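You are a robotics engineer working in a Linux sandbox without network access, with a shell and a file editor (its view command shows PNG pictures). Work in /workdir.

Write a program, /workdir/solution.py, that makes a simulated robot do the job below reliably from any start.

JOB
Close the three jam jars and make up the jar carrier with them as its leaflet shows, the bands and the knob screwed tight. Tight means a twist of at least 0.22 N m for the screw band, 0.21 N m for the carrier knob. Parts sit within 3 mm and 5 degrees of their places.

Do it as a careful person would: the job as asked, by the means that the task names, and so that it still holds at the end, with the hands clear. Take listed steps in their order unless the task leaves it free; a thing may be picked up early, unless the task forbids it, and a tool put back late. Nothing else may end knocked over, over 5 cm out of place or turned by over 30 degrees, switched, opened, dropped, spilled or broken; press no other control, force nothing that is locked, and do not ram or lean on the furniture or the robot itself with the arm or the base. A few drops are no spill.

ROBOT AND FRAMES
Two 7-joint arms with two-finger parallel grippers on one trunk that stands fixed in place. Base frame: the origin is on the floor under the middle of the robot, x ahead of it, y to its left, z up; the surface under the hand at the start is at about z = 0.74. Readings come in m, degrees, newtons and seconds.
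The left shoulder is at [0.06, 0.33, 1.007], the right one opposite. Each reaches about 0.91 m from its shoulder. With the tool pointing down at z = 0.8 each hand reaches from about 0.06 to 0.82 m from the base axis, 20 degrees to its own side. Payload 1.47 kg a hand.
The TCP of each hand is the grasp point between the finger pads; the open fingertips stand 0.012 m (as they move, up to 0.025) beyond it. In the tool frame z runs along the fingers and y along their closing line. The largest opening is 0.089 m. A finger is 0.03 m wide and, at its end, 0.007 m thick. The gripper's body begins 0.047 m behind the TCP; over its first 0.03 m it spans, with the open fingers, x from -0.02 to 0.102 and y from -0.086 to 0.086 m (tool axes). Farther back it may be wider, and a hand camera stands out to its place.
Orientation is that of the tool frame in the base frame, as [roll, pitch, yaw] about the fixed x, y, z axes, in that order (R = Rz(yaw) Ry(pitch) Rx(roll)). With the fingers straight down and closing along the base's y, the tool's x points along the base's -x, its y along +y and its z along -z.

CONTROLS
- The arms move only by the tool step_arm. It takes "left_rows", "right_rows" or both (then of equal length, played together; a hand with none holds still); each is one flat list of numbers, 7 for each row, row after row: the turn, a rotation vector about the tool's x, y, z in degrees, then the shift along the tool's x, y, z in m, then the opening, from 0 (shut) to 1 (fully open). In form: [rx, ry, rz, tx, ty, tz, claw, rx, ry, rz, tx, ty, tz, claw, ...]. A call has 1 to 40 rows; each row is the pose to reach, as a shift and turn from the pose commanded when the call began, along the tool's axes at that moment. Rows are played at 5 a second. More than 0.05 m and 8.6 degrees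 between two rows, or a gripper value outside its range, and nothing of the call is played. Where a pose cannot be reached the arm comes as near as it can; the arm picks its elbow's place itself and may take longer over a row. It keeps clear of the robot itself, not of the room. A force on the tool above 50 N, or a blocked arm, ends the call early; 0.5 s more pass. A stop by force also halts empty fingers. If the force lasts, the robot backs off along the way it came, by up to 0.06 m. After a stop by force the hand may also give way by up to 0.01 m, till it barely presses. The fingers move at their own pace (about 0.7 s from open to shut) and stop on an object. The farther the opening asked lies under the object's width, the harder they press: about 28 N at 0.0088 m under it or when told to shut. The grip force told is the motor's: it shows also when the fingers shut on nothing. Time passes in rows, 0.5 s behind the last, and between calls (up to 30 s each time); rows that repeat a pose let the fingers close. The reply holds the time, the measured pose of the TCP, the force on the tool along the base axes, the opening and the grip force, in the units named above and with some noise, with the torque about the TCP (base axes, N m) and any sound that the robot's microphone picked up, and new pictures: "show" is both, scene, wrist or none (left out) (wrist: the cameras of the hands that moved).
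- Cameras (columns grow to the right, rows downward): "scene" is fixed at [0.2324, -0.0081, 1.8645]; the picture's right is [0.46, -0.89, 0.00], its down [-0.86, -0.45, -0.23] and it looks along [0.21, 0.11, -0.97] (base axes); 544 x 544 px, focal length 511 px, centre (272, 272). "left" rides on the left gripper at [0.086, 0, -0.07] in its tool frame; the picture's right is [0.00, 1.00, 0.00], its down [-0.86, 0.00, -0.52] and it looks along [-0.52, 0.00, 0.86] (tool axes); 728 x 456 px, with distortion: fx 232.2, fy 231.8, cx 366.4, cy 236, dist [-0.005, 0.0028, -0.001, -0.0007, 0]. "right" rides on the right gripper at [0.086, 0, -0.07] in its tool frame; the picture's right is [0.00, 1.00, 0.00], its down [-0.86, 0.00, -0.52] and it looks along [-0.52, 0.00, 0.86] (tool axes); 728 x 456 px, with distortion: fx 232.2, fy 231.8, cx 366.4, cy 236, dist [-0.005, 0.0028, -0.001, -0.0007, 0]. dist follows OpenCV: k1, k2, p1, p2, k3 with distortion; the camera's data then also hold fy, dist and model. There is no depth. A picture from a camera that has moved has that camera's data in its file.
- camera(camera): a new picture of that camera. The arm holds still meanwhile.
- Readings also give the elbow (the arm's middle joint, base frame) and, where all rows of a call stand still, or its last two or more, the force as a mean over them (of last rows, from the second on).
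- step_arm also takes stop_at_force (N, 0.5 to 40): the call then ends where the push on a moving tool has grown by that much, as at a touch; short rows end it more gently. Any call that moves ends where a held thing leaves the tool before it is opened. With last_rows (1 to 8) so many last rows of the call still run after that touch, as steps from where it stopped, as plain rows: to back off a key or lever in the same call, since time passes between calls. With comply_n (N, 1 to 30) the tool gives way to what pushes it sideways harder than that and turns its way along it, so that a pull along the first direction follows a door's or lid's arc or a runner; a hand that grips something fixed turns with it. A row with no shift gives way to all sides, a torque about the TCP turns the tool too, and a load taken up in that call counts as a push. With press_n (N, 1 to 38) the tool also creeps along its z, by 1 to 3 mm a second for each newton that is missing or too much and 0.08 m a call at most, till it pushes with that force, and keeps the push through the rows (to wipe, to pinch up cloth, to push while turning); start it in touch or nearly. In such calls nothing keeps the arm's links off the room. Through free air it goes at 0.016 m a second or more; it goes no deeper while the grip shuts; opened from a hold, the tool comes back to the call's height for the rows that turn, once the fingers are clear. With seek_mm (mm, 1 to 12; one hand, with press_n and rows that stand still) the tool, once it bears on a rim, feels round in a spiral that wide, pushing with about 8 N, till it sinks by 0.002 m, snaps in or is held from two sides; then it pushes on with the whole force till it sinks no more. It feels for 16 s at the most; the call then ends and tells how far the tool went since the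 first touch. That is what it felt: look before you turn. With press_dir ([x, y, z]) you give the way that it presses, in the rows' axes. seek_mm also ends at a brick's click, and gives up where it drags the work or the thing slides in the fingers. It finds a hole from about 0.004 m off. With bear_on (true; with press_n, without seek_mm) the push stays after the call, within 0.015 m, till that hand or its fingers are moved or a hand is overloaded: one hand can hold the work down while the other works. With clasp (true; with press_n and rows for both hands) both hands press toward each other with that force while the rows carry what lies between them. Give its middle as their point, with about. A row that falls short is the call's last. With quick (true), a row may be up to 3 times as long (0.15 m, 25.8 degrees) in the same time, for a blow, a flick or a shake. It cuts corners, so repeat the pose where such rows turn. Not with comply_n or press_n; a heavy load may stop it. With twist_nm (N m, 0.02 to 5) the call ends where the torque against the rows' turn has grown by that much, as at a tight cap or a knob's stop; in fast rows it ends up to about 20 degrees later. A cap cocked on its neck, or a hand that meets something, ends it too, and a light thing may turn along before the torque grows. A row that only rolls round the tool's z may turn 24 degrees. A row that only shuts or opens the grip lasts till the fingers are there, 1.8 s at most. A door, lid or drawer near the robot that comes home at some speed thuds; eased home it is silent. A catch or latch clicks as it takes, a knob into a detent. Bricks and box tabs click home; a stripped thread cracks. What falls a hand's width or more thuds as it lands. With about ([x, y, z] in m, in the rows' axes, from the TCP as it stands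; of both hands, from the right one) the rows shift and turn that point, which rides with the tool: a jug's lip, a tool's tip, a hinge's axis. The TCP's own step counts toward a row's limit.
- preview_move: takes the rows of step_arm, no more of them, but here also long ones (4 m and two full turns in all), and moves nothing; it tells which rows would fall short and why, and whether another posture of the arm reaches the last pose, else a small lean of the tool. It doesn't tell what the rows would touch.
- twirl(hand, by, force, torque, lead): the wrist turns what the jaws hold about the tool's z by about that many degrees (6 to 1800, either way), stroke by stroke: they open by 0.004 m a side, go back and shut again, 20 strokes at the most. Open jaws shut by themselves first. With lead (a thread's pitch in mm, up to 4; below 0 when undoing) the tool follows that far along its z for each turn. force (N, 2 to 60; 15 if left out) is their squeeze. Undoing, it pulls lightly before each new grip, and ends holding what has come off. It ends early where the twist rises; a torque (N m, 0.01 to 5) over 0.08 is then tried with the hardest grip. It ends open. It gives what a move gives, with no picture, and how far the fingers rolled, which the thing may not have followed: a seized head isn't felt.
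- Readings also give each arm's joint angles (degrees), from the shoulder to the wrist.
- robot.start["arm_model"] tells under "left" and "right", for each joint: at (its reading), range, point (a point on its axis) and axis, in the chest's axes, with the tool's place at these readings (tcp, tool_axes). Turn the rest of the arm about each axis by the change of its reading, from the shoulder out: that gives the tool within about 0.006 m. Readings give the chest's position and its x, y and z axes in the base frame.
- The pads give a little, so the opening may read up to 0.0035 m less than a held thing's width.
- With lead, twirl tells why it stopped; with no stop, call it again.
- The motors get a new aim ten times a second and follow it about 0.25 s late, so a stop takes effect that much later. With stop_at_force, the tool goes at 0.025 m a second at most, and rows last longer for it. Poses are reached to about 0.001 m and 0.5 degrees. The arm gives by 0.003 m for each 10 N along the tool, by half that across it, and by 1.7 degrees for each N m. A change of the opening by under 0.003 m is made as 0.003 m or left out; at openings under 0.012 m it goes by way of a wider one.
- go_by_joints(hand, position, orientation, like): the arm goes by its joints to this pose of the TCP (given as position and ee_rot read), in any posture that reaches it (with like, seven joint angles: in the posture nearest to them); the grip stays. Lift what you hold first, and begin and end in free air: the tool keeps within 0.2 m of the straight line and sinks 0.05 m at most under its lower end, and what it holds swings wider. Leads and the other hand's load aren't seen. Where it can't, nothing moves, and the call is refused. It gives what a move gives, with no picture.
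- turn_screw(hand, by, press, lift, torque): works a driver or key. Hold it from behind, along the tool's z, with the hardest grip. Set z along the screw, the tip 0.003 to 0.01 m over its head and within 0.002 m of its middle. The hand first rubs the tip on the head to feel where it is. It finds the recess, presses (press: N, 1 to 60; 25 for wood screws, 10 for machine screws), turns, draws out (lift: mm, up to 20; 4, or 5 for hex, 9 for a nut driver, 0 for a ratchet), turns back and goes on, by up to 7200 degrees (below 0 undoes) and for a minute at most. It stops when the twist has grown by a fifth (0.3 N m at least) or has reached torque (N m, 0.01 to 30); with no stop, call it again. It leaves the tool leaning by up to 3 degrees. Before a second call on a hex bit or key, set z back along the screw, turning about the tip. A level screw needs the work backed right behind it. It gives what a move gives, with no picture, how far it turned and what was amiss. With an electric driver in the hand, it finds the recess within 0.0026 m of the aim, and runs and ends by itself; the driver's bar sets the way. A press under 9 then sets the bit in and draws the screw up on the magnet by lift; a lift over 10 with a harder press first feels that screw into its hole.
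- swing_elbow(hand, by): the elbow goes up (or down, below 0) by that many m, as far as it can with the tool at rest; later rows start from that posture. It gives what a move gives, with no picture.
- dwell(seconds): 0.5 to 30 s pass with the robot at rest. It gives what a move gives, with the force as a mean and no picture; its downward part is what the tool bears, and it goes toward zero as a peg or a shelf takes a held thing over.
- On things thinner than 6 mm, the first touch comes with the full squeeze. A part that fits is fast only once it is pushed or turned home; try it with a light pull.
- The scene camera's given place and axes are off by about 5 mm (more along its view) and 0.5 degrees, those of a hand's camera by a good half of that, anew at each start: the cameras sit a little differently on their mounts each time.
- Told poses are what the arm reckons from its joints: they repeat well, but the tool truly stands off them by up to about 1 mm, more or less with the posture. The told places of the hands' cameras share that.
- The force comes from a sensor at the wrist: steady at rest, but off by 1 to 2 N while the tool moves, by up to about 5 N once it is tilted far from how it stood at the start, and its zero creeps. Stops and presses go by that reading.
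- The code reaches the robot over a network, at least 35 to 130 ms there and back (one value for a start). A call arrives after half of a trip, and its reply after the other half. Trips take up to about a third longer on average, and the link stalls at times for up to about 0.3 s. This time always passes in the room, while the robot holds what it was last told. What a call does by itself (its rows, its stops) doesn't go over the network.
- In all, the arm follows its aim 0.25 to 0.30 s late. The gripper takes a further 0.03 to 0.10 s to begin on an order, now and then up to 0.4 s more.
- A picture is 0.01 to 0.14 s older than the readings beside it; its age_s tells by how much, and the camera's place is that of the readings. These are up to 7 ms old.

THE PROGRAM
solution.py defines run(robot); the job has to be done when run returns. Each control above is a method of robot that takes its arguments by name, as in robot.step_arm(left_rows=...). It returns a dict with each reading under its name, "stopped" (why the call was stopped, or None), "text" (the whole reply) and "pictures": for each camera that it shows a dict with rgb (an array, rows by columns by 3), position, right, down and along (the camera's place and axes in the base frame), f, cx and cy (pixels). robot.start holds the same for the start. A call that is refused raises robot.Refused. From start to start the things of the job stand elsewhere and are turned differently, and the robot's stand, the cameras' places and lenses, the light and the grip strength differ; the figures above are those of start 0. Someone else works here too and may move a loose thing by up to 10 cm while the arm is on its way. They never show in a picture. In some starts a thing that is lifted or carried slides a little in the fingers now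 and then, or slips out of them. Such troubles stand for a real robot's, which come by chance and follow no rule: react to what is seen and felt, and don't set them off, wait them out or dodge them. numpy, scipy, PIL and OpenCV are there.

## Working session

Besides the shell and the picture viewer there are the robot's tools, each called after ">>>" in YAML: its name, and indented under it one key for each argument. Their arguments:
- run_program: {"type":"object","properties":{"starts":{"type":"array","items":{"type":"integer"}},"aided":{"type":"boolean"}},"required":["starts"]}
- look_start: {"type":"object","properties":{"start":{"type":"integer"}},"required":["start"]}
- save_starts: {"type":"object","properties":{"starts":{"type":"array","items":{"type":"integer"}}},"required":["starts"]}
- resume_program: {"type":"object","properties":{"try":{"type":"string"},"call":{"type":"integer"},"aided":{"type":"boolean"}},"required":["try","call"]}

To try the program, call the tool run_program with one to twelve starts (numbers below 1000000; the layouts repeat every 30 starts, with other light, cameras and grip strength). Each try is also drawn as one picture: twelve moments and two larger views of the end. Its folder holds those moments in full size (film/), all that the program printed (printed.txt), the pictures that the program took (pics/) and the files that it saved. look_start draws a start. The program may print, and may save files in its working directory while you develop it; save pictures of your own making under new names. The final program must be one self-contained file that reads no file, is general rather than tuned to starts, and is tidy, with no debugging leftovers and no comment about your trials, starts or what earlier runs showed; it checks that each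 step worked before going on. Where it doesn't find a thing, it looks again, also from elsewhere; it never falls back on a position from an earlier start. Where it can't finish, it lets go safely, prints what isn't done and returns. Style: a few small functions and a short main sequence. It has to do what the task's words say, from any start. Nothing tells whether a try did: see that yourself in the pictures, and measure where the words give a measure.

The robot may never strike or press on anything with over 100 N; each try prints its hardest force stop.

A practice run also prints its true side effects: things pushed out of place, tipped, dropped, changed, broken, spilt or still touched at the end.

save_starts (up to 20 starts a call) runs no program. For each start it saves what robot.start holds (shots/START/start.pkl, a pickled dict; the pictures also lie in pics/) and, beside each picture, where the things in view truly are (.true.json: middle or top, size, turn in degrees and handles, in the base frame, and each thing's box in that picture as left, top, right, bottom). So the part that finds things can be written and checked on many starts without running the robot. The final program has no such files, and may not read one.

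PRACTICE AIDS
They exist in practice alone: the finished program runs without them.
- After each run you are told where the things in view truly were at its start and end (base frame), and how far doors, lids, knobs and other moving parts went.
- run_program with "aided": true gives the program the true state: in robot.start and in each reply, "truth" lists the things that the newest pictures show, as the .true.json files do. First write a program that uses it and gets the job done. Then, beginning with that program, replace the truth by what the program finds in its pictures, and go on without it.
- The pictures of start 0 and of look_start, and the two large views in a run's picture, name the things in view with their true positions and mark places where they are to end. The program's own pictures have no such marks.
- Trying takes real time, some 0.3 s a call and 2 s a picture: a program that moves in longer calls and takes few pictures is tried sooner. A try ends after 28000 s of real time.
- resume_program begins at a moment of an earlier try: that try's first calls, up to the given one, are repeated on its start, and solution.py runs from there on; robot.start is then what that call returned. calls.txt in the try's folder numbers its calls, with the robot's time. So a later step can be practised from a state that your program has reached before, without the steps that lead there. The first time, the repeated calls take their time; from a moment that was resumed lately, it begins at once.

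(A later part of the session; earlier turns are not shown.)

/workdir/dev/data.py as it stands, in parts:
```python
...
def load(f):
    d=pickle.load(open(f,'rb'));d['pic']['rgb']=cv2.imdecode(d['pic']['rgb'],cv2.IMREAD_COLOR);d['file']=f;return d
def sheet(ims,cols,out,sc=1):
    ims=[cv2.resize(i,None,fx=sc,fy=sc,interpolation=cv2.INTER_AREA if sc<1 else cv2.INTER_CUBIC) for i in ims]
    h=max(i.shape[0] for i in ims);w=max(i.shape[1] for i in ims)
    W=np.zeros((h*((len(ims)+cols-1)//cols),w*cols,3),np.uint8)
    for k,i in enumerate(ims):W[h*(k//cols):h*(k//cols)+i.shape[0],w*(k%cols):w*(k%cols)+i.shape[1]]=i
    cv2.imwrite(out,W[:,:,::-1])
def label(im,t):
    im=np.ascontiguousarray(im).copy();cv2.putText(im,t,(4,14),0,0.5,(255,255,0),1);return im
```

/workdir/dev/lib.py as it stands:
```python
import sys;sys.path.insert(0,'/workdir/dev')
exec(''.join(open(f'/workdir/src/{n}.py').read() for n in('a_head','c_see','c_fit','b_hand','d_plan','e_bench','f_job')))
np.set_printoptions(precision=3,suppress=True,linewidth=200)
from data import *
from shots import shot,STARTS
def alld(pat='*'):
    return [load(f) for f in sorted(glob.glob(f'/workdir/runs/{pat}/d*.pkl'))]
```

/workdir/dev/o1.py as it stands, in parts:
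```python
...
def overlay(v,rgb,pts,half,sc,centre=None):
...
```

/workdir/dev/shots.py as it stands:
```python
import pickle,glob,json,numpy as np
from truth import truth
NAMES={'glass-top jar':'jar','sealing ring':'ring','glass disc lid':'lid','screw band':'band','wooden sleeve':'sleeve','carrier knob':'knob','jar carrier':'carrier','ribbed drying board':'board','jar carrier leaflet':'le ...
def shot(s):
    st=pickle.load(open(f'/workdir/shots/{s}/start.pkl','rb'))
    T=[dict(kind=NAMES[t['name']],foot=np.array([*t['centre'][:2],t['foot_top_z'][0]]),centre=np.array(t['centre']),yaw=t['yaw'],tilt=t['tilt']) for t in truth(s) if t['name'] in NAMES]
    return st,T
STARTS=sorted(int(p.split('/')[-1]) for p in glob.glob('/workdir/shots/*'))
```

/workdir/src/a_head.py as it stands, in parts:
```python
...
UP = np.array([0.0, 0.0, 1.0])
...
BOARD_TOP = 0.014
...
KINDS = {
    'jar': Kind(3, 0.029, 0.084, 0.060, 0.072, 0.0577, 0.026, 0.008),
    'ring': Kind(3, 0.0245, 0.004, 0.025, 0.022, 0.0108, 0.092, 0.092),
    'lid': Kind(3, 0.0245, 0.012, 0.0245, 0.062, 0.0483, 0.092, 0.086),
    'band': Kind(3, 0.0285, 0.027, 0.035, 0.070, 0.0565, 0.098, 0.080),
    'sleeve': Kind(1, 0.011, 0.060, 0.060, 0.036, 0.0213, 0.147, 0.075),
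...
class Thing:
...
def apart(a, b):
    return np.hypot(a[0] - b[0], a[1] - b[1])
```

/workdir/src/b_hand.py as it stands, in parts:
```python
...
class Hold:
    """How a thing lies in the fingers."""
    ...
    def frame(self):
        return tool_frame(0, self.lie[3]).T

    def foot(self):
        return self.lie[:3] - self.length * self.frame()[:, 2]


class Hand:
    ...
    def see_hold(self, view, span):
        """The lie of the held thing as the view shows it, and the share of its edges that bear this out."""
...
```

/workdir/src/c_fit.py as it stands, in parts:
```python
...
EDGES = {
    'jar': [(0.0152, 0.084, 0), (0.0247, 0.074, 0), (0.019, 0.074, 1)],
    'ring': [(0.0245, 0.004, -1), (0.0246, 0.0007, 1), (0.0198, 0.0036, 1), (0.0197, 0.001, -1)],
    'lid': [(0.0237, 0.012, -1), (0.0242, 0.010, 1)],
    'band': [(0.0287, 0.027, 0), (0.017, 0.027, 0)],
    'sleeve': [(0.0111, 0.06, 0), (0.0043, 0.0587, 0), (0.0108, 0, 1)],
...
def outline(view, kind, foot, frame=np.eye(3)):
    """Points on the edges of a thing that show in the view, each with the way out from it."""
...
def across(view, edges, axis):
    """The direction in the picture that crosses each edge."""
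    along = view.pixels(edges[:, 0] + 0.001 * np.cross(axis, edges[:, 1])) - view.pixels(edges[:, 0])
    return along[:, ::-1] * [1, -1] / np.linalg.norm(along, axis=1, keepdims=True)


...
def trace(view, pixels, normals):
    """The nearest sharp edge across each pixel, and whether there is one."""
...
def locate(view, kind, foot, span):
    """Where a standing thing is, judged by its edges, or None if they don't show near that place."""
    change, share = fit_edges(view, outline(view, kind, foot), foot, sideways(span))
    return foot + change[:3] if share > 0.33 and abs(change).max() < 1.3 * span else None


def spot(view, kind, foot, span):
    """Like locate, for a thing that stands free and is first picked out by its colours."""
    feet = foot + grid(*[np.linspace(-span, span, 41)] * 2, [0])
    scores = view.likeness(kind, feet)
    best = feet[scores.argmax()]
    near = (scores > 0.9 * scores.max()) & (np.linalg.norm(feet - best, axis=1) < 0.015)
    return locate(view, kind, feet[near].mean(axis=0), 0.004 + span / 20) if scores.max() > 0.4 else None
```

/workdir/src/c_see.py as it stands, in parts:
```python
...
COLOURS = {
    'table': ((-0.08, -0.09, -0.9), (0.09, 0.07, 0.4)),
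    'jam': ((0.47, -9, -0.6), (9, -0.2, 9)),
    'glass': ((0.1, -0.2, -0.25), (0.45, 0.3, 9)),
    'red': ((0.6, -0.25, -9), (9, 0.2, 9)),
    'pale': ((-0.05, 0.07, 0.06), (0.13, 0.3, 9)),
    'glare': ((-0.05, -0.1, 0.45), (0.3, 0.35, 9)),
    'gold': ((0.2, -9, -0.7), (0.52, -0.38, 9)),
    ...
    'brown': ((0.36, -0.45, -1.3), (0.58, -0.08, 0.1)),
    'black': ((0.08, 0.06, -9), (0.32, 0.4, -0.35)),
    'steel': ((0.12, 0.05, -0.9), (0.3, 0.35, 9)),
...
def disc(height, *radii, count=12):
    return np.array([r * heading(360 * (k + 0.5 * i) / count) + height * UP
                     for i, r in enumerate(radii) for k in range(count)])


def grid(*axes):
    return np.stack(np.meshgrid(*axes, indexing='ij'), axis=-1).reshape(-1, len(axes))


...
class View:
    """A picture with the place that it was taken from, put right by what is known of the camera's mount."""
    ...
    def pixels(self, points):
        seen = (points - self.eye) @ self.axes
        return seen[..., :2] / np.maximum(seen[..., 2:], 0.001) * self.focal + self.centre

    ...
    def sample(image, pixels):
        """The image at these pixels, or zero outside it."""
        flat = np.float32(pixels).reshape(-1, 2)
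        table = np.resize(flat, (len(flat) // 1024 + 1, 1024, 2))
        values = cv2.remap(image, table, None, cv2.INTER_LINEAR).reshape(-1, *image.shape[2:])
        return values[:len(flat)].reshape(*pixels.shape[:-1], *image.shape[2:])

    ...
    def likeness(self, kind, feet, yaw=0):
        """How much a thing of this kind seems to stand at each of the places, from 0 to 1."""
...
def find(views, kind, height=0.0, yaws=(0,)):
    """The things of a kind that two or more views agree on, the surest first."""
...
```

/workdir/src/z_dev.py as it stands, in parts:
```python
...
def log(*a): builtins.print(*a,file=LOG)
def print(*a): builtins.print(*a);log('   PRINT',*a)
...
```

```bash
cd /workdir && cut -c1-260 runs/012_start0/printed.txt | head -45; echo; cut -c1-220 runs/008_start0/printed.txt | grep -n -i -E "press|twist" | head -40; ls pics start0/pics | head -30
```

```text
263.6 r go [0.5329 0.0369 0.8229] -> [0.5328, 0.0368, 0.8229] [-179.6, 0.4, -110.0] F [0.2, 0.5, 0.2] T [-0.08, 0.03, 0.0] w 0.0663 0.1 q7 136.6  
264.8 r go [0.5329 0.0369 0.9   ] -> [0.5326, 0.0362, 0.8963] [179.9, 0.1, -110.1] F [0.3, 0.2, -0.1] T [-0.02, 0.04, 0.01] w 0.0663 0.1 q7 138.5  
269.6 r go [0.532 0.037 0.9  ] -> [0.5321, 0.0363, 0.8958] [179.9, 0.7, 29.6] F [0.1, 0.3, 0.0] T [-0.04, 0.02, 0.01] w 0.0355 0.0 q7 7.7  
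270.8 r go [0.532 0.037 0.872] -> [0.5311, 0.0369, 0.8717] [179.9, 0.1, 30.1] F [0.2, 0.4, 0.3] T [-0.05, 0.02, 0.01] w 0.0355 0.2 q7 7.4  
272.0 r go [0.532 0.037 0.85 ] -> [0.5313, 0.0369, 0.8661] [179.9, 0.1, 30.0] F [0.5, 0.6, 0.6] T [-0.06, 0.05, 0.01] w 0.0355 0.2 q7 7.5 stopped in row 1 (right hand): the force on the tool changed by as much as was asked; the commanded pose now lies on the r
   T glass-top jar [0.532, 0.036, 0.79] -140.0 0 [0.748, 0.832]
   T screw band [0.532, 0.036, 0.827] 144.0 0 [0.814, 0.841]
274.4 r go [0.5313 0.0369 0.8661] -> [0.5318, 0.0374, 0.866] [179.9, 0.1, 30.0] F [-3.8, -2.0, 9.7] T [-0.12, 0.19, -0.02] w 0.0359 0.0 q7 7.4  
275.8 r go [0.5318 0.0374 0.866 ] -> [0.5328, 0.0385, 0.866] [180.0, 0.0, 14.2] F [-2.0, -1.3, 10.1] T [-0.11, 0.07, 0.04] w 0.0359 1.0 q7 22.2  
   T glass-top jar [0.532, 0.037, 0.79] -151.0 0 [0.748, 0.832]
   T screw band [0.532, 0.037, 0.827] 132.0 0 [0.814, 0.841]
277.3 r go [0.5328 0.0385 0.866 ] -> [0.5326, 0.0384, 0.866] [180.0, 0.0, -1.9] F [-1.1, -0.9, 9.6] T [-0.14, 0.05, 0.06] w 0.0359 0.6 q7 37.4  
   T glass-top jar [0.532, 0.037, 0.79] -167.0 0 [0.748, 0.832]
   T screw band [0.532, 0.037, 0.827] 116.0 0 [0.814, 0.841]
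279.8 r go [0.5326 0.0384 0.866 ] -> [0.5329, 0.0388, 0.8658] [179.9, -0.1, -1.9] F [-5.4, -3.1, 20.0] T [-0.39, 0.21, 0.05] w 0.0369 3.1 q7 37.5  
281.8 r go [0.5329 0.0388 0.8658] -> [0.5346, 0.0378, 0.8654] [180.0, -0.3, -17.8] F [-3.8, -4.1, 21.5] T [-0.39, 0.19, 0.04] w 0.0372 8.0 q7 52.3  
   T glass-top jar [0.532, 0.038, 0.79] -178.0 0 [0.748, 0.832]
   T screw band [0.532, 0.038, 0.827] 104.0 0 [0.814, 0.841]
283.0 r go [0.5346 0.0378 0.8654] -> [0.536, 0.0366, 0.8663] [180.0, -0.2, -31.0] F [-0.1, 0.9, 0.0] T [-0.12, -0.04, 0.01] w 0.0355 0.1 q7 64.5 stopped in row 4 (right hand): the held thing left the tool; the commanded pose is now the measured one stopped in 
   T glass-top jar [0.531, 0.038, 0.79] 175.0 0 [0.748, 0.832]
   T screw band [0.531, 0.038, 0.827] 95.0 0 [0.814, 0.841]
285.7 r go [0.536  0.0366 0.8663] -> [0.5384, 0.0363, 0.8661] [180.0, -0.3, -31.5] F [-10.0, -8.7, 29.9] T [-0.56, 0.59, 0.11] w 0.034 9.8 q7 64.8  
287.7 r go [0.5384 0.0363 0.8661] -> [0.5414, 0.0351, 0.8659] [-179.8, -0.4, -47.0] F [-5.5, -8.3, 30.7] T [-0.49, 0.52, 0.19] w 0.0355 11.0 q7 79.1  
   T glass-top jar [0.532, 0.038, 0.79] 172.0 0 [0.748, 0.832]
   T screw band [0.532, 0.038, 0.827] 91.0 0 [0.814, 0.841]
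289.6 r go [0.5414 0.0351 0.8659] -> [0.543, 0.0336, 0.866] [-179.8, -0.4, -63.6] F [-4.0, -9.9, 29.7] T [-0.51, 0.31, 0.13] w 0.0344 8.0 q7 94.3  
   T glass-top jar [0.531, 0.038, 0.79] 163.0 0 [0.748, 0.832]
   T screw band [0.532, 0.038, 0.827] 82.0 0 [0.814, 0.841]
292.2 r go [0.543  0.0336 0.866 ] -> [0.5451, 0.0389, 0.8322] [-178.6, 0.3, -63.9] F [2.7, 1.2, 3.5] T [-0.05, 0.11, 0.0] w 0.0401 0.0 q7 94.0 stopped in row 9 (right hand): the held thing left the tool; the commanded pose is now the measured one stopped in ro
294.2 r go [0.5451 0.0389 0.8322] -> [0.548, 0.0394, 0.8262] [-179.4, 0.7, -79.5] F [-5.6, -6.7, 29.9] T [-0.19, 1.12, 0.22] w 0.0435 9.0 q7 107.9  
   T glass-top jar [0.531, 0.038, 0.79] 164.0 0 [0.748, 0.832]
   T screw band [0.531, 0.038, 0.827] 83.0 0 [0.814, 0.841]
295.6 r go [0.548  0.0394 0.8262] -> [0.5484, 0.0369, 0.8257] [179.9, 1.4, -95.1] F [-10.2, -12.7, 38.3] T [0.25, 1.49, 0.5] w 0.0448 11.8 q7 121.3  
   T glass-top jar [0.531, 0.038, 0.79] 155.0 1 [0.748, 0.833]
   T screw band [0.531, 0.039, 0.828] 66.0 1 [0.814, 0.842]
297.1 r go [0.5484 0.0369 0.8257] -> [0.5475, 0.0418, 0.8267] [180.0, 2.0, -111.0] F [-9.3, -6.6, 37.2] T [0.45, 1.28, 0.23] w 0.0452 12.5 q7 136.1  
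   T glass-top jar [0.532, 0.041, 0.793] 137.0 7 [0.746, 0.839]
   T screw band [0.531, 0.045, 0.83] 47.0 7 [0.812, 0.848]
298.6 r go [0.5475 0.0418 0.9   ] -> [0.5436, 0.0414, 0.8746] [-178.4, 0.7, -111.5] F [0.3, 0.7, 0.0] T [-0.09, 0.04, 0.01] w 0.0369 0.4 q7 139.8  
   T glass-top jar [0.531, 0.036, 0.79] 135.0 0 [0.748, 0.832]
   T screw band [0.531, 0.036, 0.827] 45.0 0 [0.814, 0.841]

133:536.7 r twirl {'by': 720, 'force': 25, 'torque': 0.1, 'lead': 1.25} -> [0.5, 0.0904, 0.9182] [179.5, -1.7, 33.0] F [0.1, 0.1, 0.1] T [-0.02, 0.01, 0.0] w 0.046 0.0 q7 15.9 the twist at the wrist rose to the torque asked 
137:549.0 r twirl {'by': 720, 'force': 25, 'torque': 0.1, 'lead': 1.25} -> [0.4999, 0.0903, 0.9183] [179.6, -1.7, 31.8] F [0.0, 0.8, 0.2] T [-0.12, 0.0, 0.0] w 0.046 0.1 q7 17.0 the twist at the wrist rose to the torque aske
pics:

start0/pics:
000_left.json
000_left.png
000_right.json
000_right.png
000_scene.json
000_scene.png
```

View /workdir/start0/pics/000_scene.png

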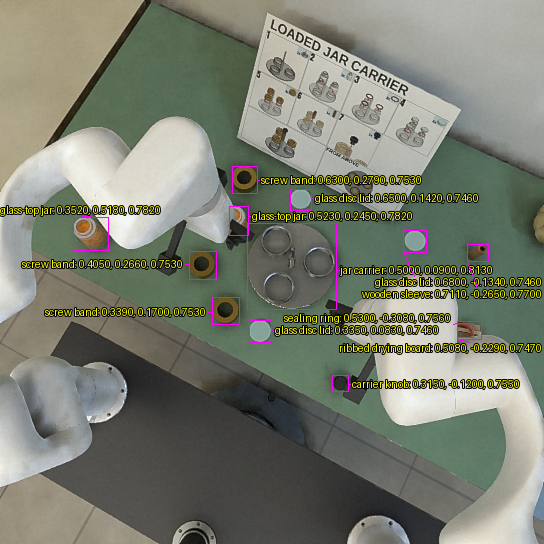

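```bash
cd /workdir && cat dev/data.py dev/o1.py; cat dev/e1.py | head -50; grep -n "PIC\|LOC knob" runs/020_start39/log.txt | tail -42 | grep -B1 LOC | cut -c1-120 | head -12
```

```text
import pickle,glob,cv2,numpy as np
def load(f):
    d=pickle.load(open(f,'rb'));d['pic']['rgb']=cv2.imdecode(d['pic']['rgb'],cv2.IMREAD_COLOR);d['file']=f;return d
def sheet(ims,cols,out,sc=1):
    ims=[cv2.resize(i,None,fx=sc,fy=sc,interpolation=cv2.INTER_AREA if sc<1 else cv2.INTER_CUBIC) for i in ims]
    h=max(i.shape[0] for i in ims);w=max(i.shape[1] for i in ims)
    W=np.zeros((h*((len(ims)+cols-1)//cols),w*cols,3),np.uint8)
    for k,i in enumerate(ims):W[h*(k//cols):h*(k//cols)+i.shape[0],w*(k%cols):w*(k%cols)+i.shape[1]]=i
    cv2.imwrite(out,W[:,:,::-1])
def label(im,t):
    im=np.ascontiguousarray(im).copy();cv2.putText(im,t,(4,14),0,0.5,(255,255,0),1);return im
from lib import *
M=pickle.load(open('dev/mounts.pkl','rb'))
def overlay(v,rgb,pts,half,sc,centre=None):
    uv=v.pixels(pts);c=(uv.min(0)+uv.max(0))/2 if centre is None else v.pixels(centre)
    p=v.picture if hasattr(v,'picture') else None
    im=np.uint8(np.clip(np.exp(v.smooth)-20,0,255))
    im=np.uint8(255*(im/255)**0.6)
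    A=np.array([[sc,0,half*sc-c[0]*sc],[0,sc,half*sc-c[1]*sc]],float)
    im=cv2.warpAffine(im,A,(2*half*sc,2*half*sc),flags=cv2.INTER_CUBIC)
    for q in uv: cv2.circle(im,tuple(int(x) for x in np.round(A@[*q,1])),1,(255,0,255),-1)
    return im
if __name__=='__main__':
  ims=[]
  for d in [d for d in alld() if d['tag']=='held' and d['width']>0.003 and d['kind']=='knob'][:3]:
    k=d['kind'];v=View(d['pic'],M['runs/'+d['file'].split('/')[3],d['cam']])
    F=d['frame'];foot=d['position']+F@d['offset'];ax=F@d['axis'];y=F[:,1];fr=np.c_[np.cross(y,ax),y,ax]
    ims.append(overlay(v,0,outline(v,k,foot,fr)[:,0],50,5))
  sheet(ims,3,'t.png')
from lib import *
M=pickle.load(open('dev/mounts.pkl','rb'))
D=[d for d in alld() if d['cam']!='scene' and ('runs/'+d['file'].split('/')[3],d['cam']) in M]
R={};rng=np.random.default_rng(0)
for d in D:
    if d['tag'] not in('locate','seat'):continue
    k=d['kind'];c=[t for t in d['truth'] if t['kind']==k]
    if not c:continue
    t=min(c,key=lambda t:np.linalg.norm(t['foot']-d['guess']))
    if t['tilt']>2 or (k!='carrier' and apart(t['foot'],d['guess'])>0.02):continue
    v=View(d['pic'],M['runs/'+d['file'].split('/')[3],d['cam']])
    g=t['foot']+np.r_[rng.uniform(-.008,.008,2),0]
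    ch,sh=fit_edges(v,outline(v,k,g),g,sideways(0.012))
    e=(g+ch[:3]-t['foot'])@d['frame']*1000
    R.setdefault((k,d['tag'],bool(t['foot'][2]>0.76)),[]).append([*e[:2],sh])
    if np.hypot(*e[:2])>2.2 or sh<0.35:print('  ',d['file'][18:],k,d['tag'],e[:2].round(1),round(sh,2))
for k in sorted(R):
    a=np.array(R[k]);print(k,len(a),'med',np.median(a[:,:2],0).round(1),'sd',(1.48*np.median(abs(a[:,:2]-np.median(a[:,:2],0)),0)).round(1),'share',np.percentile(a[:,2],[0,10,50]).round(2))
798:   PIC 138 take<fit
799:   LOC knob spot<take<fit None share 0.84 moved None ERR None 0
--
821:   PIC 146 take<fit
822:   LOC knob spot<take<fit None share 0.28 moved None ERR None 0
--
844:   PIC 154 take<fit
845:   LOC knob spot<take<fit [ 0.4189 -0.092   0.74  ] share 0.34 moved [-5.1  5.6] ERR [3.9 1.  0. ] 0
847:   PIC 155 take<fit
848:   LOC knob take<fit<make_up None share 0.78 moved None ERR None 0
--
870:   PIC 163 take<fit
```

```bash
cd /workdir && cat >> dev/lib.py <<'E'
import re
def tagged(pat,rx):
    """(picture, following log line) for the pictures whose following lines match rx"""
    out=[]
    for r in sorted(sum((glob.glob('/workdir/runs/'+a) for a in pat.split()),[])):
        n=None
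        for l in open(r+'/log.txt'):
            if l.startswith('   PIC'): n=int(l.split()[1])
            elif n is not None and re.search(rx,l):
                out.append((load(f'{r}/d{n:03d}.pkl'),l));n=None
    return out
def vw(d): return View(d['pic'],d.get('mount',np.zeros(6)))
def near(d,kind,p):
    c=[t for t in d['truth'] if t['kind']==kind]
    return min(c,key=lambda t:np.linalg.norm(t['foot']-p)) if c else None
E
cat > dev/p1.py <<'E'
from lib import *
from o1 import overlay
rng=np.random.default_rng(0);R={};ims=[]
for d,l in tagged('019* 02*',r'LOC \w+ spot<take'):
    k=l.split()[1];v=vw(d);t=near(d,k,d['position']-0.1*UP)
    if t is None or t['tilt']>2:continue
    g=t['foot']+np.r_[rng.uniform(-.006,.006,2),0]
    feet = g + grid(*[np.linspace(-.02, .02, 41)] * 2, [0]);sc=v.likeness(k,feet);best=feet[sc.argmax()]
    nr=(sc>0.9*sc.max())&(np.linalg.norm(feet-best,axis=1)<0.015);c=feet[nr].mean(0) if sc.max()>0 else g
    f=spot(v,k,g,0.02)
    e=(c-t['foot'])@d['frame']*1000
    R.setdefault(k,[]).append([*e[:2],sc.max(),9 if f is None else apart(f,t['foot'])*1000])
    if f is None or apart(f,t['foot'])>0.002:
        print(d['file'][18:],k,e[:2].round(1),sc.max().round(2),f if f is None else (f-t['foot'])*1000)
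        ims.append(label(overlay(v,0,outline(v,k,t['foot'])[:,0],50,3),d['file'][24:]))
for k,a in R.items():
    a=np.array(a);print(k,len(a),'peak x',np.percentile(a[:,0],[0,50,100]).round(1),'y',np.percentile(a[:,1],[0,50,100]).round(1),'score',np.percentile(a[:,2],[0,50]).round(2),'err',np.percentile(a[:,3],[50,90,100]).round(1))
if ims:sheet(ims[:8],4,'t.png')
E
python dev/p1.py
```

```text
start36/d051.pkl lid [11.1  8.5] 0.63 None
start38/d093.pkl knob [ 6.7 -4.1] 0.75 None
start38/d108.pkl knob [ 7.1 -3.9] 0.66 None
start38/d123.pkl knob [ 7.  -4.1] 0.71 None
start38/d138.pkl knob [ 8.1 -3.8] 0.73 None
start39/d113.pkl knob [ 9.7 -2.7] 0.51 None
start39/d121.pkl knob [ 8.4 -3.2] 0.49 None
start39/d130.pkl knob [ 8.3 -4.1] 0.54 None
start39/d138.pkl knob [ 9.  -2.6] 0.52 None
start39/d146.pkl knob [ 9.4 -1.7] 0.53 None
start39/d154.pkl knob [ 8.4 -5.1] 0.53 [4.001 0.815 0.   ]
start39/d163.pkl knob [ 9.4 -2.5] 0.53 None
jar 24 peak x [0.5 1.6 3.9] y [-0.8 -0.   1.4] score [0.8 0.9] err [0.6 1.  1.2]
ring 18 peak x [-1.   0.3  1.9] y [-0.4  0.2  1.1] score [0.99 1.  ] err [0.6 1.2 1.9]
lid 19 peak x [-0.7  0.7 11.1] y [-0.9 -0.1  8.5] score [0.63 1.  ] err [0.8 1.4 9. ]
band 21 peak x [-0.5  0.9  3.4] y [-3.6 -0.1  2.2] score [0.51 1.  ] err [0.6 0.9 1.2]
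sleeve 5 peak x [-0.1  0.2  1.7] y [-0.7  0.7  1.1] score [0.95 0.96] err [0.7 1.1 1.1]
knob 16 peak x [0.4 7.6 9.7] y [-5.1 -2.8  0.6] score [0.49 0.69] err [9. 9. 9.]
```

```bash
cd /workdir && cat > dev/p2.py <<'E'
from lib import *
from o1 import overlay
ims=[]
for f,k in [('020_start36/d051','lid'),('020_start38/d093','knob'),('020_start39/d113','knob'),('020_start40/d0%d'%0,'knob')][:3]:
    d=load(f'runs/{f}.pkl');v=vw(d);t=near(d,k,d['position']-0.1*UP)
    im=overlay(v,0,outline(v,k,t['foot'])[::3,0],50,4);ims.append(im)
    # colour classes
    cl=np.zeros((*v.tint.shape[:2],3),np.float32)
    for c,col in [('table',(0,160,0)),('black',(255,255,0)),('pale',(0,0,255)),('glare',(255,255,255))]:
        cl[cv2.inRange(v.tint,*COLOURS[c])>0]=col
    v.smooth=np.log(cl+20);ims.append(overlay(v,0,outline(v,k,t['foot'])[::3,0],50,4))
    print(k,v.sample(v.tint,v.pixels(t['foot']+disc(KINDS[k].height,0.005,0.011,count=4))).round(2))
sheet(ims[::2]+ims[1::2],3,'t.png')
E
python dev/p2.py
```

```text
lid [[0.17 0.19 0.41]
 [0.16 0.19 0.41]
 [0.17 0.19 0.41]
 [0.17 0.19 0.41]
 [0.09 0.13 0.33]
 [0.12 0.16 0.37]
 [0.17 0.19 0.41]
 [0.04 0.11 0.27]]
knob [[ 0.22  0.15 -0.36]
 [ 0.21  0.16 -0.36]
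 [ 0.22  0.16 -0.29]
 [ 0.22  0.16 -0.3 ]
 [ 0.22  0.16 -0.41]
 [ 0.19  0.16 -0.35]
 [ 0.21  0.15 -0.47]
 [ 0.21  0.17 -0.33]]
knob [[ 0.2   0.19 -0.31]
 [ 0.2   0.2  -0.29]
 [ 0.19  0.18 -0.21]
 [ 0.21  0.21 -0.27]
 [ 0.2   0.19 -0.35]
 [ 0.19  0.19 -0.2 ]
 [ 0.18  0.18 -0.21]
 [ 0.19  0.19 -0.43]]
```

View /workdir/t.png

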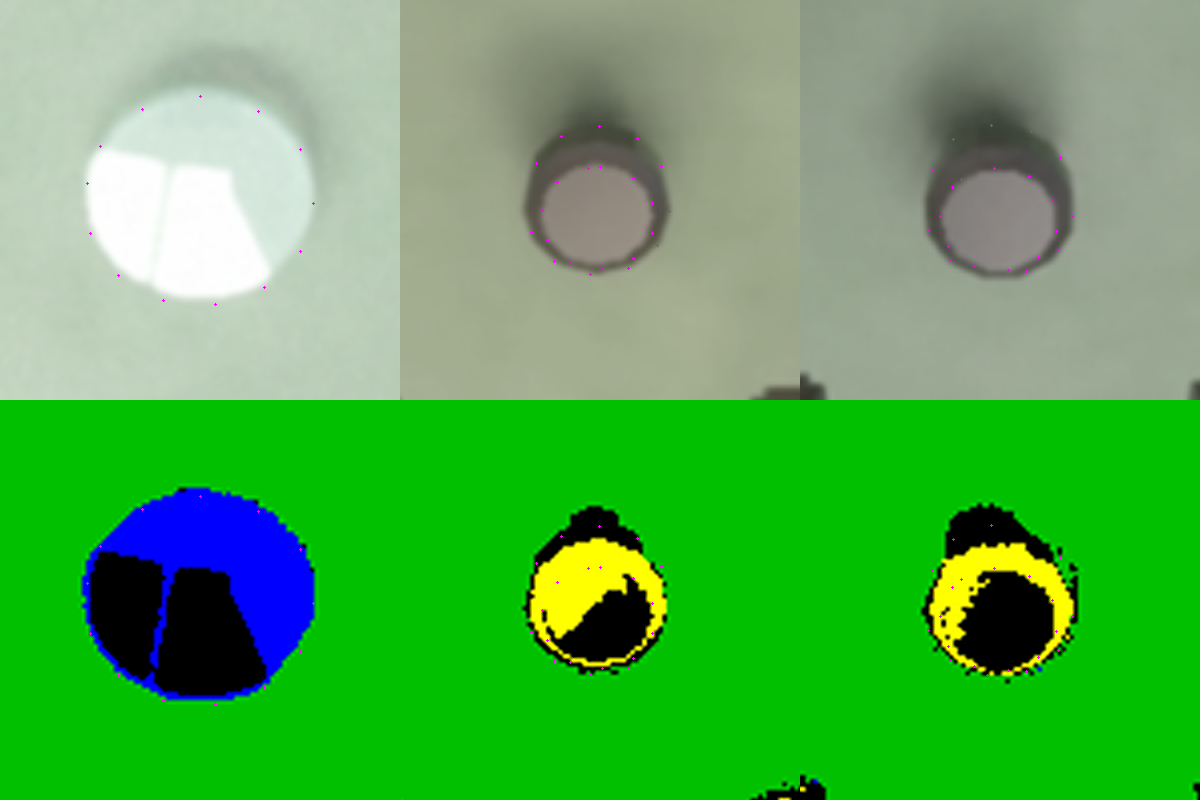

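```bash
cd /workdir && sed -i "s/'glare': ((-0.05, -0.1, 0.45), (0.3, 0.35, 9))/'glare': ((-0.05, -0.1, 0.33), (0.3, 0.35, 9))/; s/'black': ((0.08, 0.06, -9), (0.32, 0.4, -0.35))/'black': ((0.08, 0.06, -9), (0.32, 0.4, -0.12))/" src/c_see.py && sed -i 's/0.004 + span \/ 20) if scores/0.01) if scores/' src/c_fit.py && python dev/p1.py
cat > dev/p3.py <<'E'
from lib import *
# survey check on logged runs: groups of pictures tagged survey
for r in sorted(sum((glob.glob('/workdir/runs/'+a) for a in sys.argv[1:]),[])):
    V=[];T={};n=0
    for f in sorted(glob.glob(r+'/d*.pkl')):
        d=load(f)
        if not d['tag'].startswith('survey'): V=[];T={};continue
        V.append(vw(d))
        for t in d['truth']: T[t['kind'],tuple(t['foot'].round(2))]=t
        if d['cam']=='scene':
            n+=1
            if n<=2:
              car=[t for t in T.values() if t['kind']=='carrier'][0]
              out=[]
              for k in KINDS:
                F=[t for t in find(V,k,BOARD_TOP*(k=='ring')) if apart(t.foot,car['foot'])>0.104]
                tr=[t for t in T.values() if t['kind']==k and apart(t['foot'],car['foot'])>0.1]
                for i,x in enumerate(F):
                    e=min([apart(x.foot,t['foot']) for t in tr] or [9])
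                    if e>0.012: out.append(f'FALSE {k}#{i}/{len(tr)} {x.foot[:2]}')
                for t in tr:
                    if min([apart(x.foot,t['foot']) for x in F] or [9])>0.012: out.append(f'MISS {k} {t["foot"][:2]} tilt {t["tilt"]}')
              print(r[14:],len(V),out)
            V=[];T={}
E
python dev/p3.py '019*' '02*'
```

```text
jar 24 peak x [0.5 1.6 3.9] y [-0.8 -0.   1.4] score [0.8 0.9] err [0.6 1.  1.2]
ring 18 peak x [-1.   0.3  1.9] y [-0.4  0.2  1.1] score [0.99 1.  ] err [0.6 1.2 1.9]
lid 19 peak x [-0.7  0.7  1.7] y [-0.9 -0.1  1.3] score [1. 1.] err [0.8 1.4 1.7]
band 21 peak x [-0.5  0.9  3.4] y [-3.6 -0.1  2.2] score [0.51 1.  ] err [0.6 0.9 1.2]
sleeve 5 peak x [-0.1  0.2  1.7] y [-0.7  0.7  1.1] score [0.95 0.96] err [0.7 1.1 1.1]
knob 16 peak x [0.4 0.7 2.2] y [-0.8 -0.2  0.7] score [1. 1.] err [0.5 1.1 1.2]
019_start35 7 ['FALSE lid#3/3 [ 0.816 -0.05 ]']
019_start35 7 ['FALSE lid#3/3 [ 0.816 -0.054]']
020_start31 7 ['FALSE lid#3/3 [0.864 0.258]']
020_start31 7 ['MISS jar [0.567 0.576] tilt 90', 'FALSE lid#3/3 [0.86  0.254]']
020_start34 7 []
020_start34 7 []
020_start36 7 ['FALSE lid#3/3 [0.836 0.286]']
020_start36 7 ['FALSE lid#2/2 [0.452 0.25 ]']
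020_start38 7 ['FALSE lid#3/3 [ 0.624 -0.046]']
020_start38 7 []
020_start39 7 ['FALSE lid#3/3 [0.816 0.278]']
020_start39 7 ['FALSE lid#3/3 [0.816 0.278]']
020_start40 7 ['FALSE lid#3/3 [0.808 0.222]']
020_start40 7 ['FALSE lid#0/0 [0.812 0.218]']
```

```bash
cd /workdir && cat > dev/h1.py <<'E'
from lib import *
from o1 import overlay
ims=[];k=sys.argv[1]
for d,l in tagged('020_start38 020_start40',r'HOLD %s (grasp<take|review_hold<put_on)'%k)[int(sys.argv[2]):][:6]:
    v=vw(d);t=near(d,k,d['position']-0.03*UP);h=d['hold']
    pts=np.r_[t['foot']+disc(KINDS[k].height,KINDS[k].radius,count=24),t['foot']+disc(0,KINDS[k].radius,count=24)]
    ims.append(label(overlay(v,0,pts,66,3),l[8:60]))
sheet(ims,3,'t.png')
E
python dev/h1.py lid 2
```

```text
(no output)
```

View /workdir/t.png

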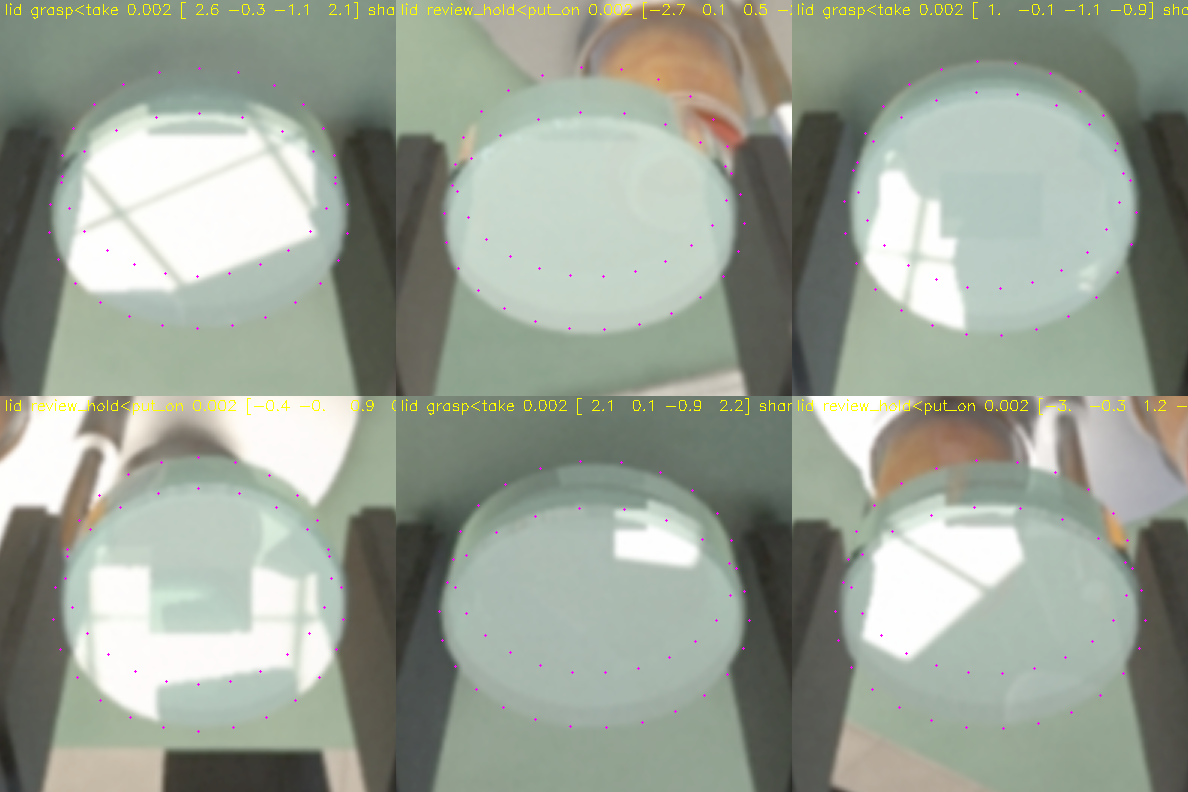

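```bash
cd /workdir && cat > dev/h2.py <<'E'
from lib import *
class H(Hand):
    def __init__(s,d,k):
        s.position,s.frame=d['position'],d['frame'];s.hold=Hold(Thing(k,np.zeros(3)),KINDS[k].height,d['hold']['lie'],np.zeros(4))
k='lid';L=tagged('019* 02*',r'HOLD %s (grasp<take|review_hold<put_on)'%k)
P=[(a[0],b[0]) for a,b in zip(L,L[1:]) if 'grasp' in a[1] and 'review' in b[1]]
V=[(vw(a),vw(b)) for a,b in P]
S=[(vw(d),near(d,'lid',d['position']-0.06*UP),l.split()[2]) for d,l in tagged('019* 02*',r'LOC lid (spot|take|check)')]
for name,E in dict(old=EDGES['lid'],three=[(0.0237,0.012,-1),(0.0242,0.010,1),(0.0245,0,1)],two=[(0.0237,0.012,-1),(0.0245,0,1)],two2=[(0.0243,0.011,-1),(0.0243,0.0003,1)],three2=[(0.0243,0.011,-1),(0.0243,0.0105,1),(0.0243,0.0003,1)],three3=[(0.0243,0.011,-1),(0.023,0.012,1),(0.0243,0.0003,1)]).items():
    EDGES['lid']=E;R=[];B=[];SH=[]
    for (a,b),(va,vb) in zip(P,V):
        h=H(a,k);sa,s1=h.see_hold(va,0.002);B.append((sa-h.hold.lie)*[1e3,1e3,1e3,1])
        bias=sa-h.hold.lie;h=H(b,k);h.hold.bias=bias;sb,s2=h.see_hold(vb,0.002);R.append((sb-h.hold.lie)*[1e3,1e3,1e3,1]);SH.append([s1,s2])
    e={}
    for v,t,w in S:
        if t['tilt']>2:continue
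        f=locate(v,k,t['foot']+[.001,-.001,0],0.004);e.setdefault(w[:5],[]).append(9 if f is None else apart(f,t['foot'])*1e3)
    print(name,'bias',np.median(B,0).round(1),np.std(B,0).round(1),'rev rms',np.sqrt(np.mean(np.square(R),0)).round(1),'max',np.abs(R).max(0).round(1),'share',np.min(SH,0).round(2),{w:np.percentile(x,[50,100]).round(1) for w,x in e.items()})
E
python dev/h2.py
```

```text
old bias [ 0.5 -0.1 -0.3 -0.7] [1.2 0.2 0.6 1.9] rev rms [1.7 0.2 0.8 2.4] max [3.  0.5 1.6 4.4] share [0.61 0.71] {'spot<': array([0.9, 1.7]), 'check': array([0.7, 1.8]), 'take<': array([0.9, 2. ])}
three bias [-0.  -0.1  0.1 -0.6] [0.4 0.2 0.6 2.4] rev rms [0.8 0.2 0.6 1.3] max [3.1 0.5 1.9 4.9] share [0.64 0.7 ] {'spot<': array([0.8, 1.6]), 'check': array([0.7, 1.7]), 'take<': array([0.7, 9. ])}
two bias [-0.  -0.1  0.1 -0.7] [0.6 0.2 0.7 3.9] rev rms [0.6 0.2 0.6 3.5] max [ 1.4  0.4  1.  10.9] share [0.71 0.74] {'spot<': array([0.9, 2.1]), 'check': array([0.7, 1.7]), 'take<': array([0.9, 2.5])}
two2 bias [ 0.2 -0.1  0.2  1.4] [0.5 0.2 0.7 0.5] rev rms [1.2 0.2 1.  1.7] max [3.2 0.4 1.5 3.2] share [0.66 0.68] {'spot<': array([1.2, 3.9]), 'check': array([0.8, 1.9]), 'take<': array([0.8, 2.3])}
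three2 bias [ 0.4 -0.1 -0.5  0. ] [0.5 0.2 0.9 1.5] rev rms [1.  0.2 0.8 1. ] max [3.  0.4 1.8 2.1] share [0.68 0.58] {'spot<': array([1.1, 1.9]), 'check': array([0.7, 1.8]), 'take<': array([0.8, 1.9])}
three3 bias [ 0.3 -0.1  0.1  1.4] [0.5 0.2 0.9 3.7] rev rms [1.  0.2 1.4 3.5] max [2.9 0.5 2.4 6.1] share [0.62 0.57] {'spot<': array([1.5, 3. ]), 'check': array([1., 9.]), 'take<': array([0.9, 4.1])}
```

```bash
cd /workdir && sed -i "s/'lid': \[(0.0237, 0.012, -1), (0.0242, 0.010, 1)\],/'lid': [(0.0237, 0.012, -1), (0.0242, 0.010, 1), (0.0245, 0, 1)],/" src/c_fit.py && cat > dev/h3.py <<'E'
from lib import *
class H(Hand):
    def __init__(s,d,k):
        s.position,s.frame=d['position'],d['frame'];s.hold=Hold(Thing(k,np.zeros(3)),KINDS[k].height,d['hold']['lie'],np.zeros(4))
def support(h,v,lie):
    hold=Hold(h.hold.part,0,lie,0);frame=h.frame@hold.frame();top=h.position+h.frame@lie[:3]
    e=outline(v,hold.part.kind,top-KINDS[hold.part.kind].height*frame[:,2],frame);n=across(v,e,frame[:,2]);p=v.pixels(e[:,0])
    f,s=trace(v,p,n);return np.mean(s&(np.linalg.norm(f-p,axis=1)<1.0))
def tr(d,k):
    t=near(d,k,d['position']-0.03*UP);return (t['centre']-d['position'])@d['frame']*1e3,t['tilt']
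for k in sys.argv[1:]:
  L=tagged('019* 02*',r'HOLD %s (grasp<take|review_hold<put_on)'%k)
  for a,b in [(a[0],b[0]) for a,b in zip(L,L[1:]) if 'grasp' in a[1] and 'review' in b[1]]:
    va,vb=vw(a),vw(b)
    h=H(a,k);sa,s1=h.see_hold(va,0.002);bias=sa-h.hold.lie;h=H(b,k);h.hold.bias=bias;sb,s2=h.see_hold(vb,0.002)
    r=(sb-h.hold.lie)*[1e3,1e3,1e3,1]
    if (abs(r)>[1.2,1.2,1.5,2]).any():print(k,b['file'][18:],'bias',(bias*[1e3,1e3,1e3,1]).round(1),'rev',r.round(1),'old %.2f new %.2f'%(support(h,vb,h.hold.lie+bias),support(h,vb,sb+bias)),'true',(tr(b,k)[0]-tr(a,k)[0]).round(1),tr(b,k)[1])
E
python dev/h3.py lid ring jar band sleeve knob
```

```text
lid start35/d058.pkl bias [-0.6 -0.2  1.5  5.7] rev [-0.2 -0.5 -0.2 -4.9] old 0.53 new 0.80 true [ 0.4 -0.7  0.1] 0
lid start34/d072.pkl bias [ 0.7 -0.2  1.6  7.6] rev [-3.1  0.1  1.9  1.1] old 0.61 new 0.74 true [ 0.3 -0.1  0.2] 0
ring start36/d034.pkl bias [ 0.8 -0.1  0.5 -0.2] rev [-1.3 -0.2  1.1  1.4] old 0.71 new 0.74 true [ 0.1 -0.3 -0.2] 0
ring start39/d064.pkl bias [-2.3  0.4  0.1  4.5] rev [-2.7 -0.1  3.8  3.4] old 0.51 new 0.66 true [-0.4  0.   0.2] 13
jar start39/d019.pkl bias [ 0.1 -0.4  0.   0.4] rev [ 0.  -0.1  1.5  0. ] old 0.26 new 0.94 true [ 0.4 -0.4  1.8] 0
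knob start34/d109.pkl bias [-0.2  0.1  0.5 -1.9] rev [-0.8 -0.4  1.   2. ] old 0.78 new 0.92 true [ 0.1 -1.1  0.2] 0
```

```bash
cd /workdir && awk '$1+0>=655 && $1+0<=712 || (/^   /&&p){p=1;print} $1+0>712{exit}' runs/020_start38/log.txt | cut -c1-210
```

```text
656.2 r grip<tighten_band<close_jar [0.4999, 0.0001, 1.0341] [179.4, 89.3, -90.6] F [-1.4, -1.1, 0.8] T -0.22 w 0.0572 q 11 43 
657.6 l grip<let_go<tighten_band [0.4999, -0.0001, 1.1002] [-179.9, 0.0, 0.0] F [-1.4, 0.3, -0.1] T 0.01 w 0.0669 q 38 44 
658.8 l move<tighten<tighten_band [0.5002, -0.0003, 1.103] [-179.9, 0.0, 0.0] F [-0.9, -0.2, 0.0] T 0.01 w 0.0669 q 38 44 
660.1 l grip<stroke<tighten [0.5002, -0.0003, 1.1031] [-179.9, 0.0, 0.0] F [-1.0, -0.2, 0.2] T 0.0 w 0.0563 q 38 44 
667.3 l stroke<tighten<tighten_band [0.5001, -0.0006, 1.1021] [180.0, -0.1, -89.8] F [-1.8, 0.1, 0.7] T -0.02 w 0.0563 q 52 -42 
668.7 l grip<let_go<tighten [0.5002, -0.0006, 1.1021] [180.0, -0.1, -89.8] F [-1.4, -0.3, 0.1] T 0.01 w 0.0669 q 52 -42 
672.1 l move<tighten<tighten_band [0.5, 0.0005, 1.1025] [179.8, 0.0, 0.2] F [-1.2, -0.4, -0.1] T 0.01 w 0.0669 q 37 44 
673.6 l grip<stroke<tighten [0.5002, 0.0, 1.103] [179.7, 0.0, 0.2] F [-0.5, -0.9, 0.1] T 0.03 w 0.0563 q 37 44 
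680.8 l stroke<tighten<tighten_band [0.4998, -0.0003, 1.1018] [179.8, 0.0, -90.0] F [-1.2, -1.1, 0.8] T 0.04 w 0.0563 q 51 -43 
682.2 l grip<let_go<tighten [0.4999, -0.0002, 1.1018] [179.8, 0.0, -90.0] F [-1.3, -0.3, 0.0] T 0.0 w 0.0669 q 51 -43 
685.6 l move<tighten<tighten_band [0.4998, -0.0004, 1.1038] [180.0, 0.0, 0.0] F [-1.3, -0.2, -0.2] T 0.01 w 0.0669 q 38 44 
687.1 l grip<stroke<tighten [0.4999, -0.0004, 1.1038] [180.0, 0.0, 0.0] F [-1.1, 0.0, -0.2] T 0.04 w 0.0563 q 38 44 
691.9 l stroke<tighten<tighten_band [0.5, 0.0001, 1.1025] [179.9, -0.1, -55.7] F [-1.4, 0.3, 0.5] T -0.17 w 0.0563 q 47 -9 stopped in row 21 (left hand): the torque grew by the amount asked; the commanded pose 
692.7 l wring<tighten<tighten_band [0.5003, 0.0001, 1.1024] [179.9, -0.2, -56.7] F [-1.0, -0.6, 0.3] T 0.26 w 0.0563 q 47 -10 
693.5 l wring<tighten<tighten_band [0.5003, 0.0, 1.1022] [179.9, -0.2, -58.5] F [-1.6, -0.7, 0.1] T 0.44 w 0.0563 q 48 -12 
   TWIST 0.44
694.8 l grip<let_go<tighten [0.5005, 0.0001, 1.1032] [179.9, -0.2, -59.0] F [-1.1, -0.1, 0.1] T 0.01 w 0.0664 q 48 -13 
697.4 l move<tighten_band<close_jar [0.5004, -0.0001, 1.1027] [179.7, -0.1, 0.5] F [-1.2, 0.2, -0.1] T 0.0 w 0.0664 q 38 44 
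698.8 l grip<tighten_band<close_jar [0.5004, -0.0001, 1.1028] [179.8, -0.1, 0.4] F [-1.6, 0.5, 0.3] T 0.09 w 0.0568 q 38 44 
700.4 r grip<tighten_band<close_jar [0.5003, 0.0001, 1.0334] [178.5, 89.3, -91.8] F [-1.4, -1.2, 0.6] T -0.21 w 0.0889 q 11 43 
702.5 r slide<tighten_band<close_jar [0.4989, -0.1999, 1.0743] [-180.0, 89.3, -90.3] F [-1.5, -0.9, 0.5] T -0.22 w 0.0889 q -3 48 
705.2 r swing_to<park<tighten_band [0.2798, -0.5799, 1.0504] [179.9, 0.0, -0.1] F [-0.6, -0.4, 0.1] T -0.01 w 0.0889 q -1 -48 
707.7 l move<travel<bring [0.5312, 0.0673, 1.0037] [180.0, 0.0, -29.7] F [-1.2, -0.5, -0.2] T 0.01 w 0.0568 q 38 6 
   PIC 77 put_on<close_jar
   HOLD band review_hold<put_on 0.002 [-2.3  0.7  6.8  9.9] share 0.29 TRUE (array([-0.2,  0.4,  7.2]), 0)
   HOLD band review_hold<put_on 0.012 [-0.6  0.   7.9  0.7] share 0.77 TRUE (array([-0.2,  0.4,  7.2]), 0)
   LOC carrier see_carrier<put_on<close_jar [0.5109 0.083  0.74  ] share 0.66 moved [0.2 0. ] ERR [0.9 0.  0. ] 0
   CARRIER [0.5109 0.083  0.74  ] -33.5 share 0.53 -0.5
709.3 l move<lower<put_on [0.5629, 0.0481, 1.0035] [-179.8, -0.7, -29.7] F [-1.3, -0.1, -0.4] T 0.0 w 0.0568 q 37 9 
711.1 l move<settle<lower [0.5621, 0.0487, 0.8758] [-179.8, -0.7, -29.7] F [-1.0, 0.1, -0.3] T 0.0 w 0.0568 q 36 13 
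```

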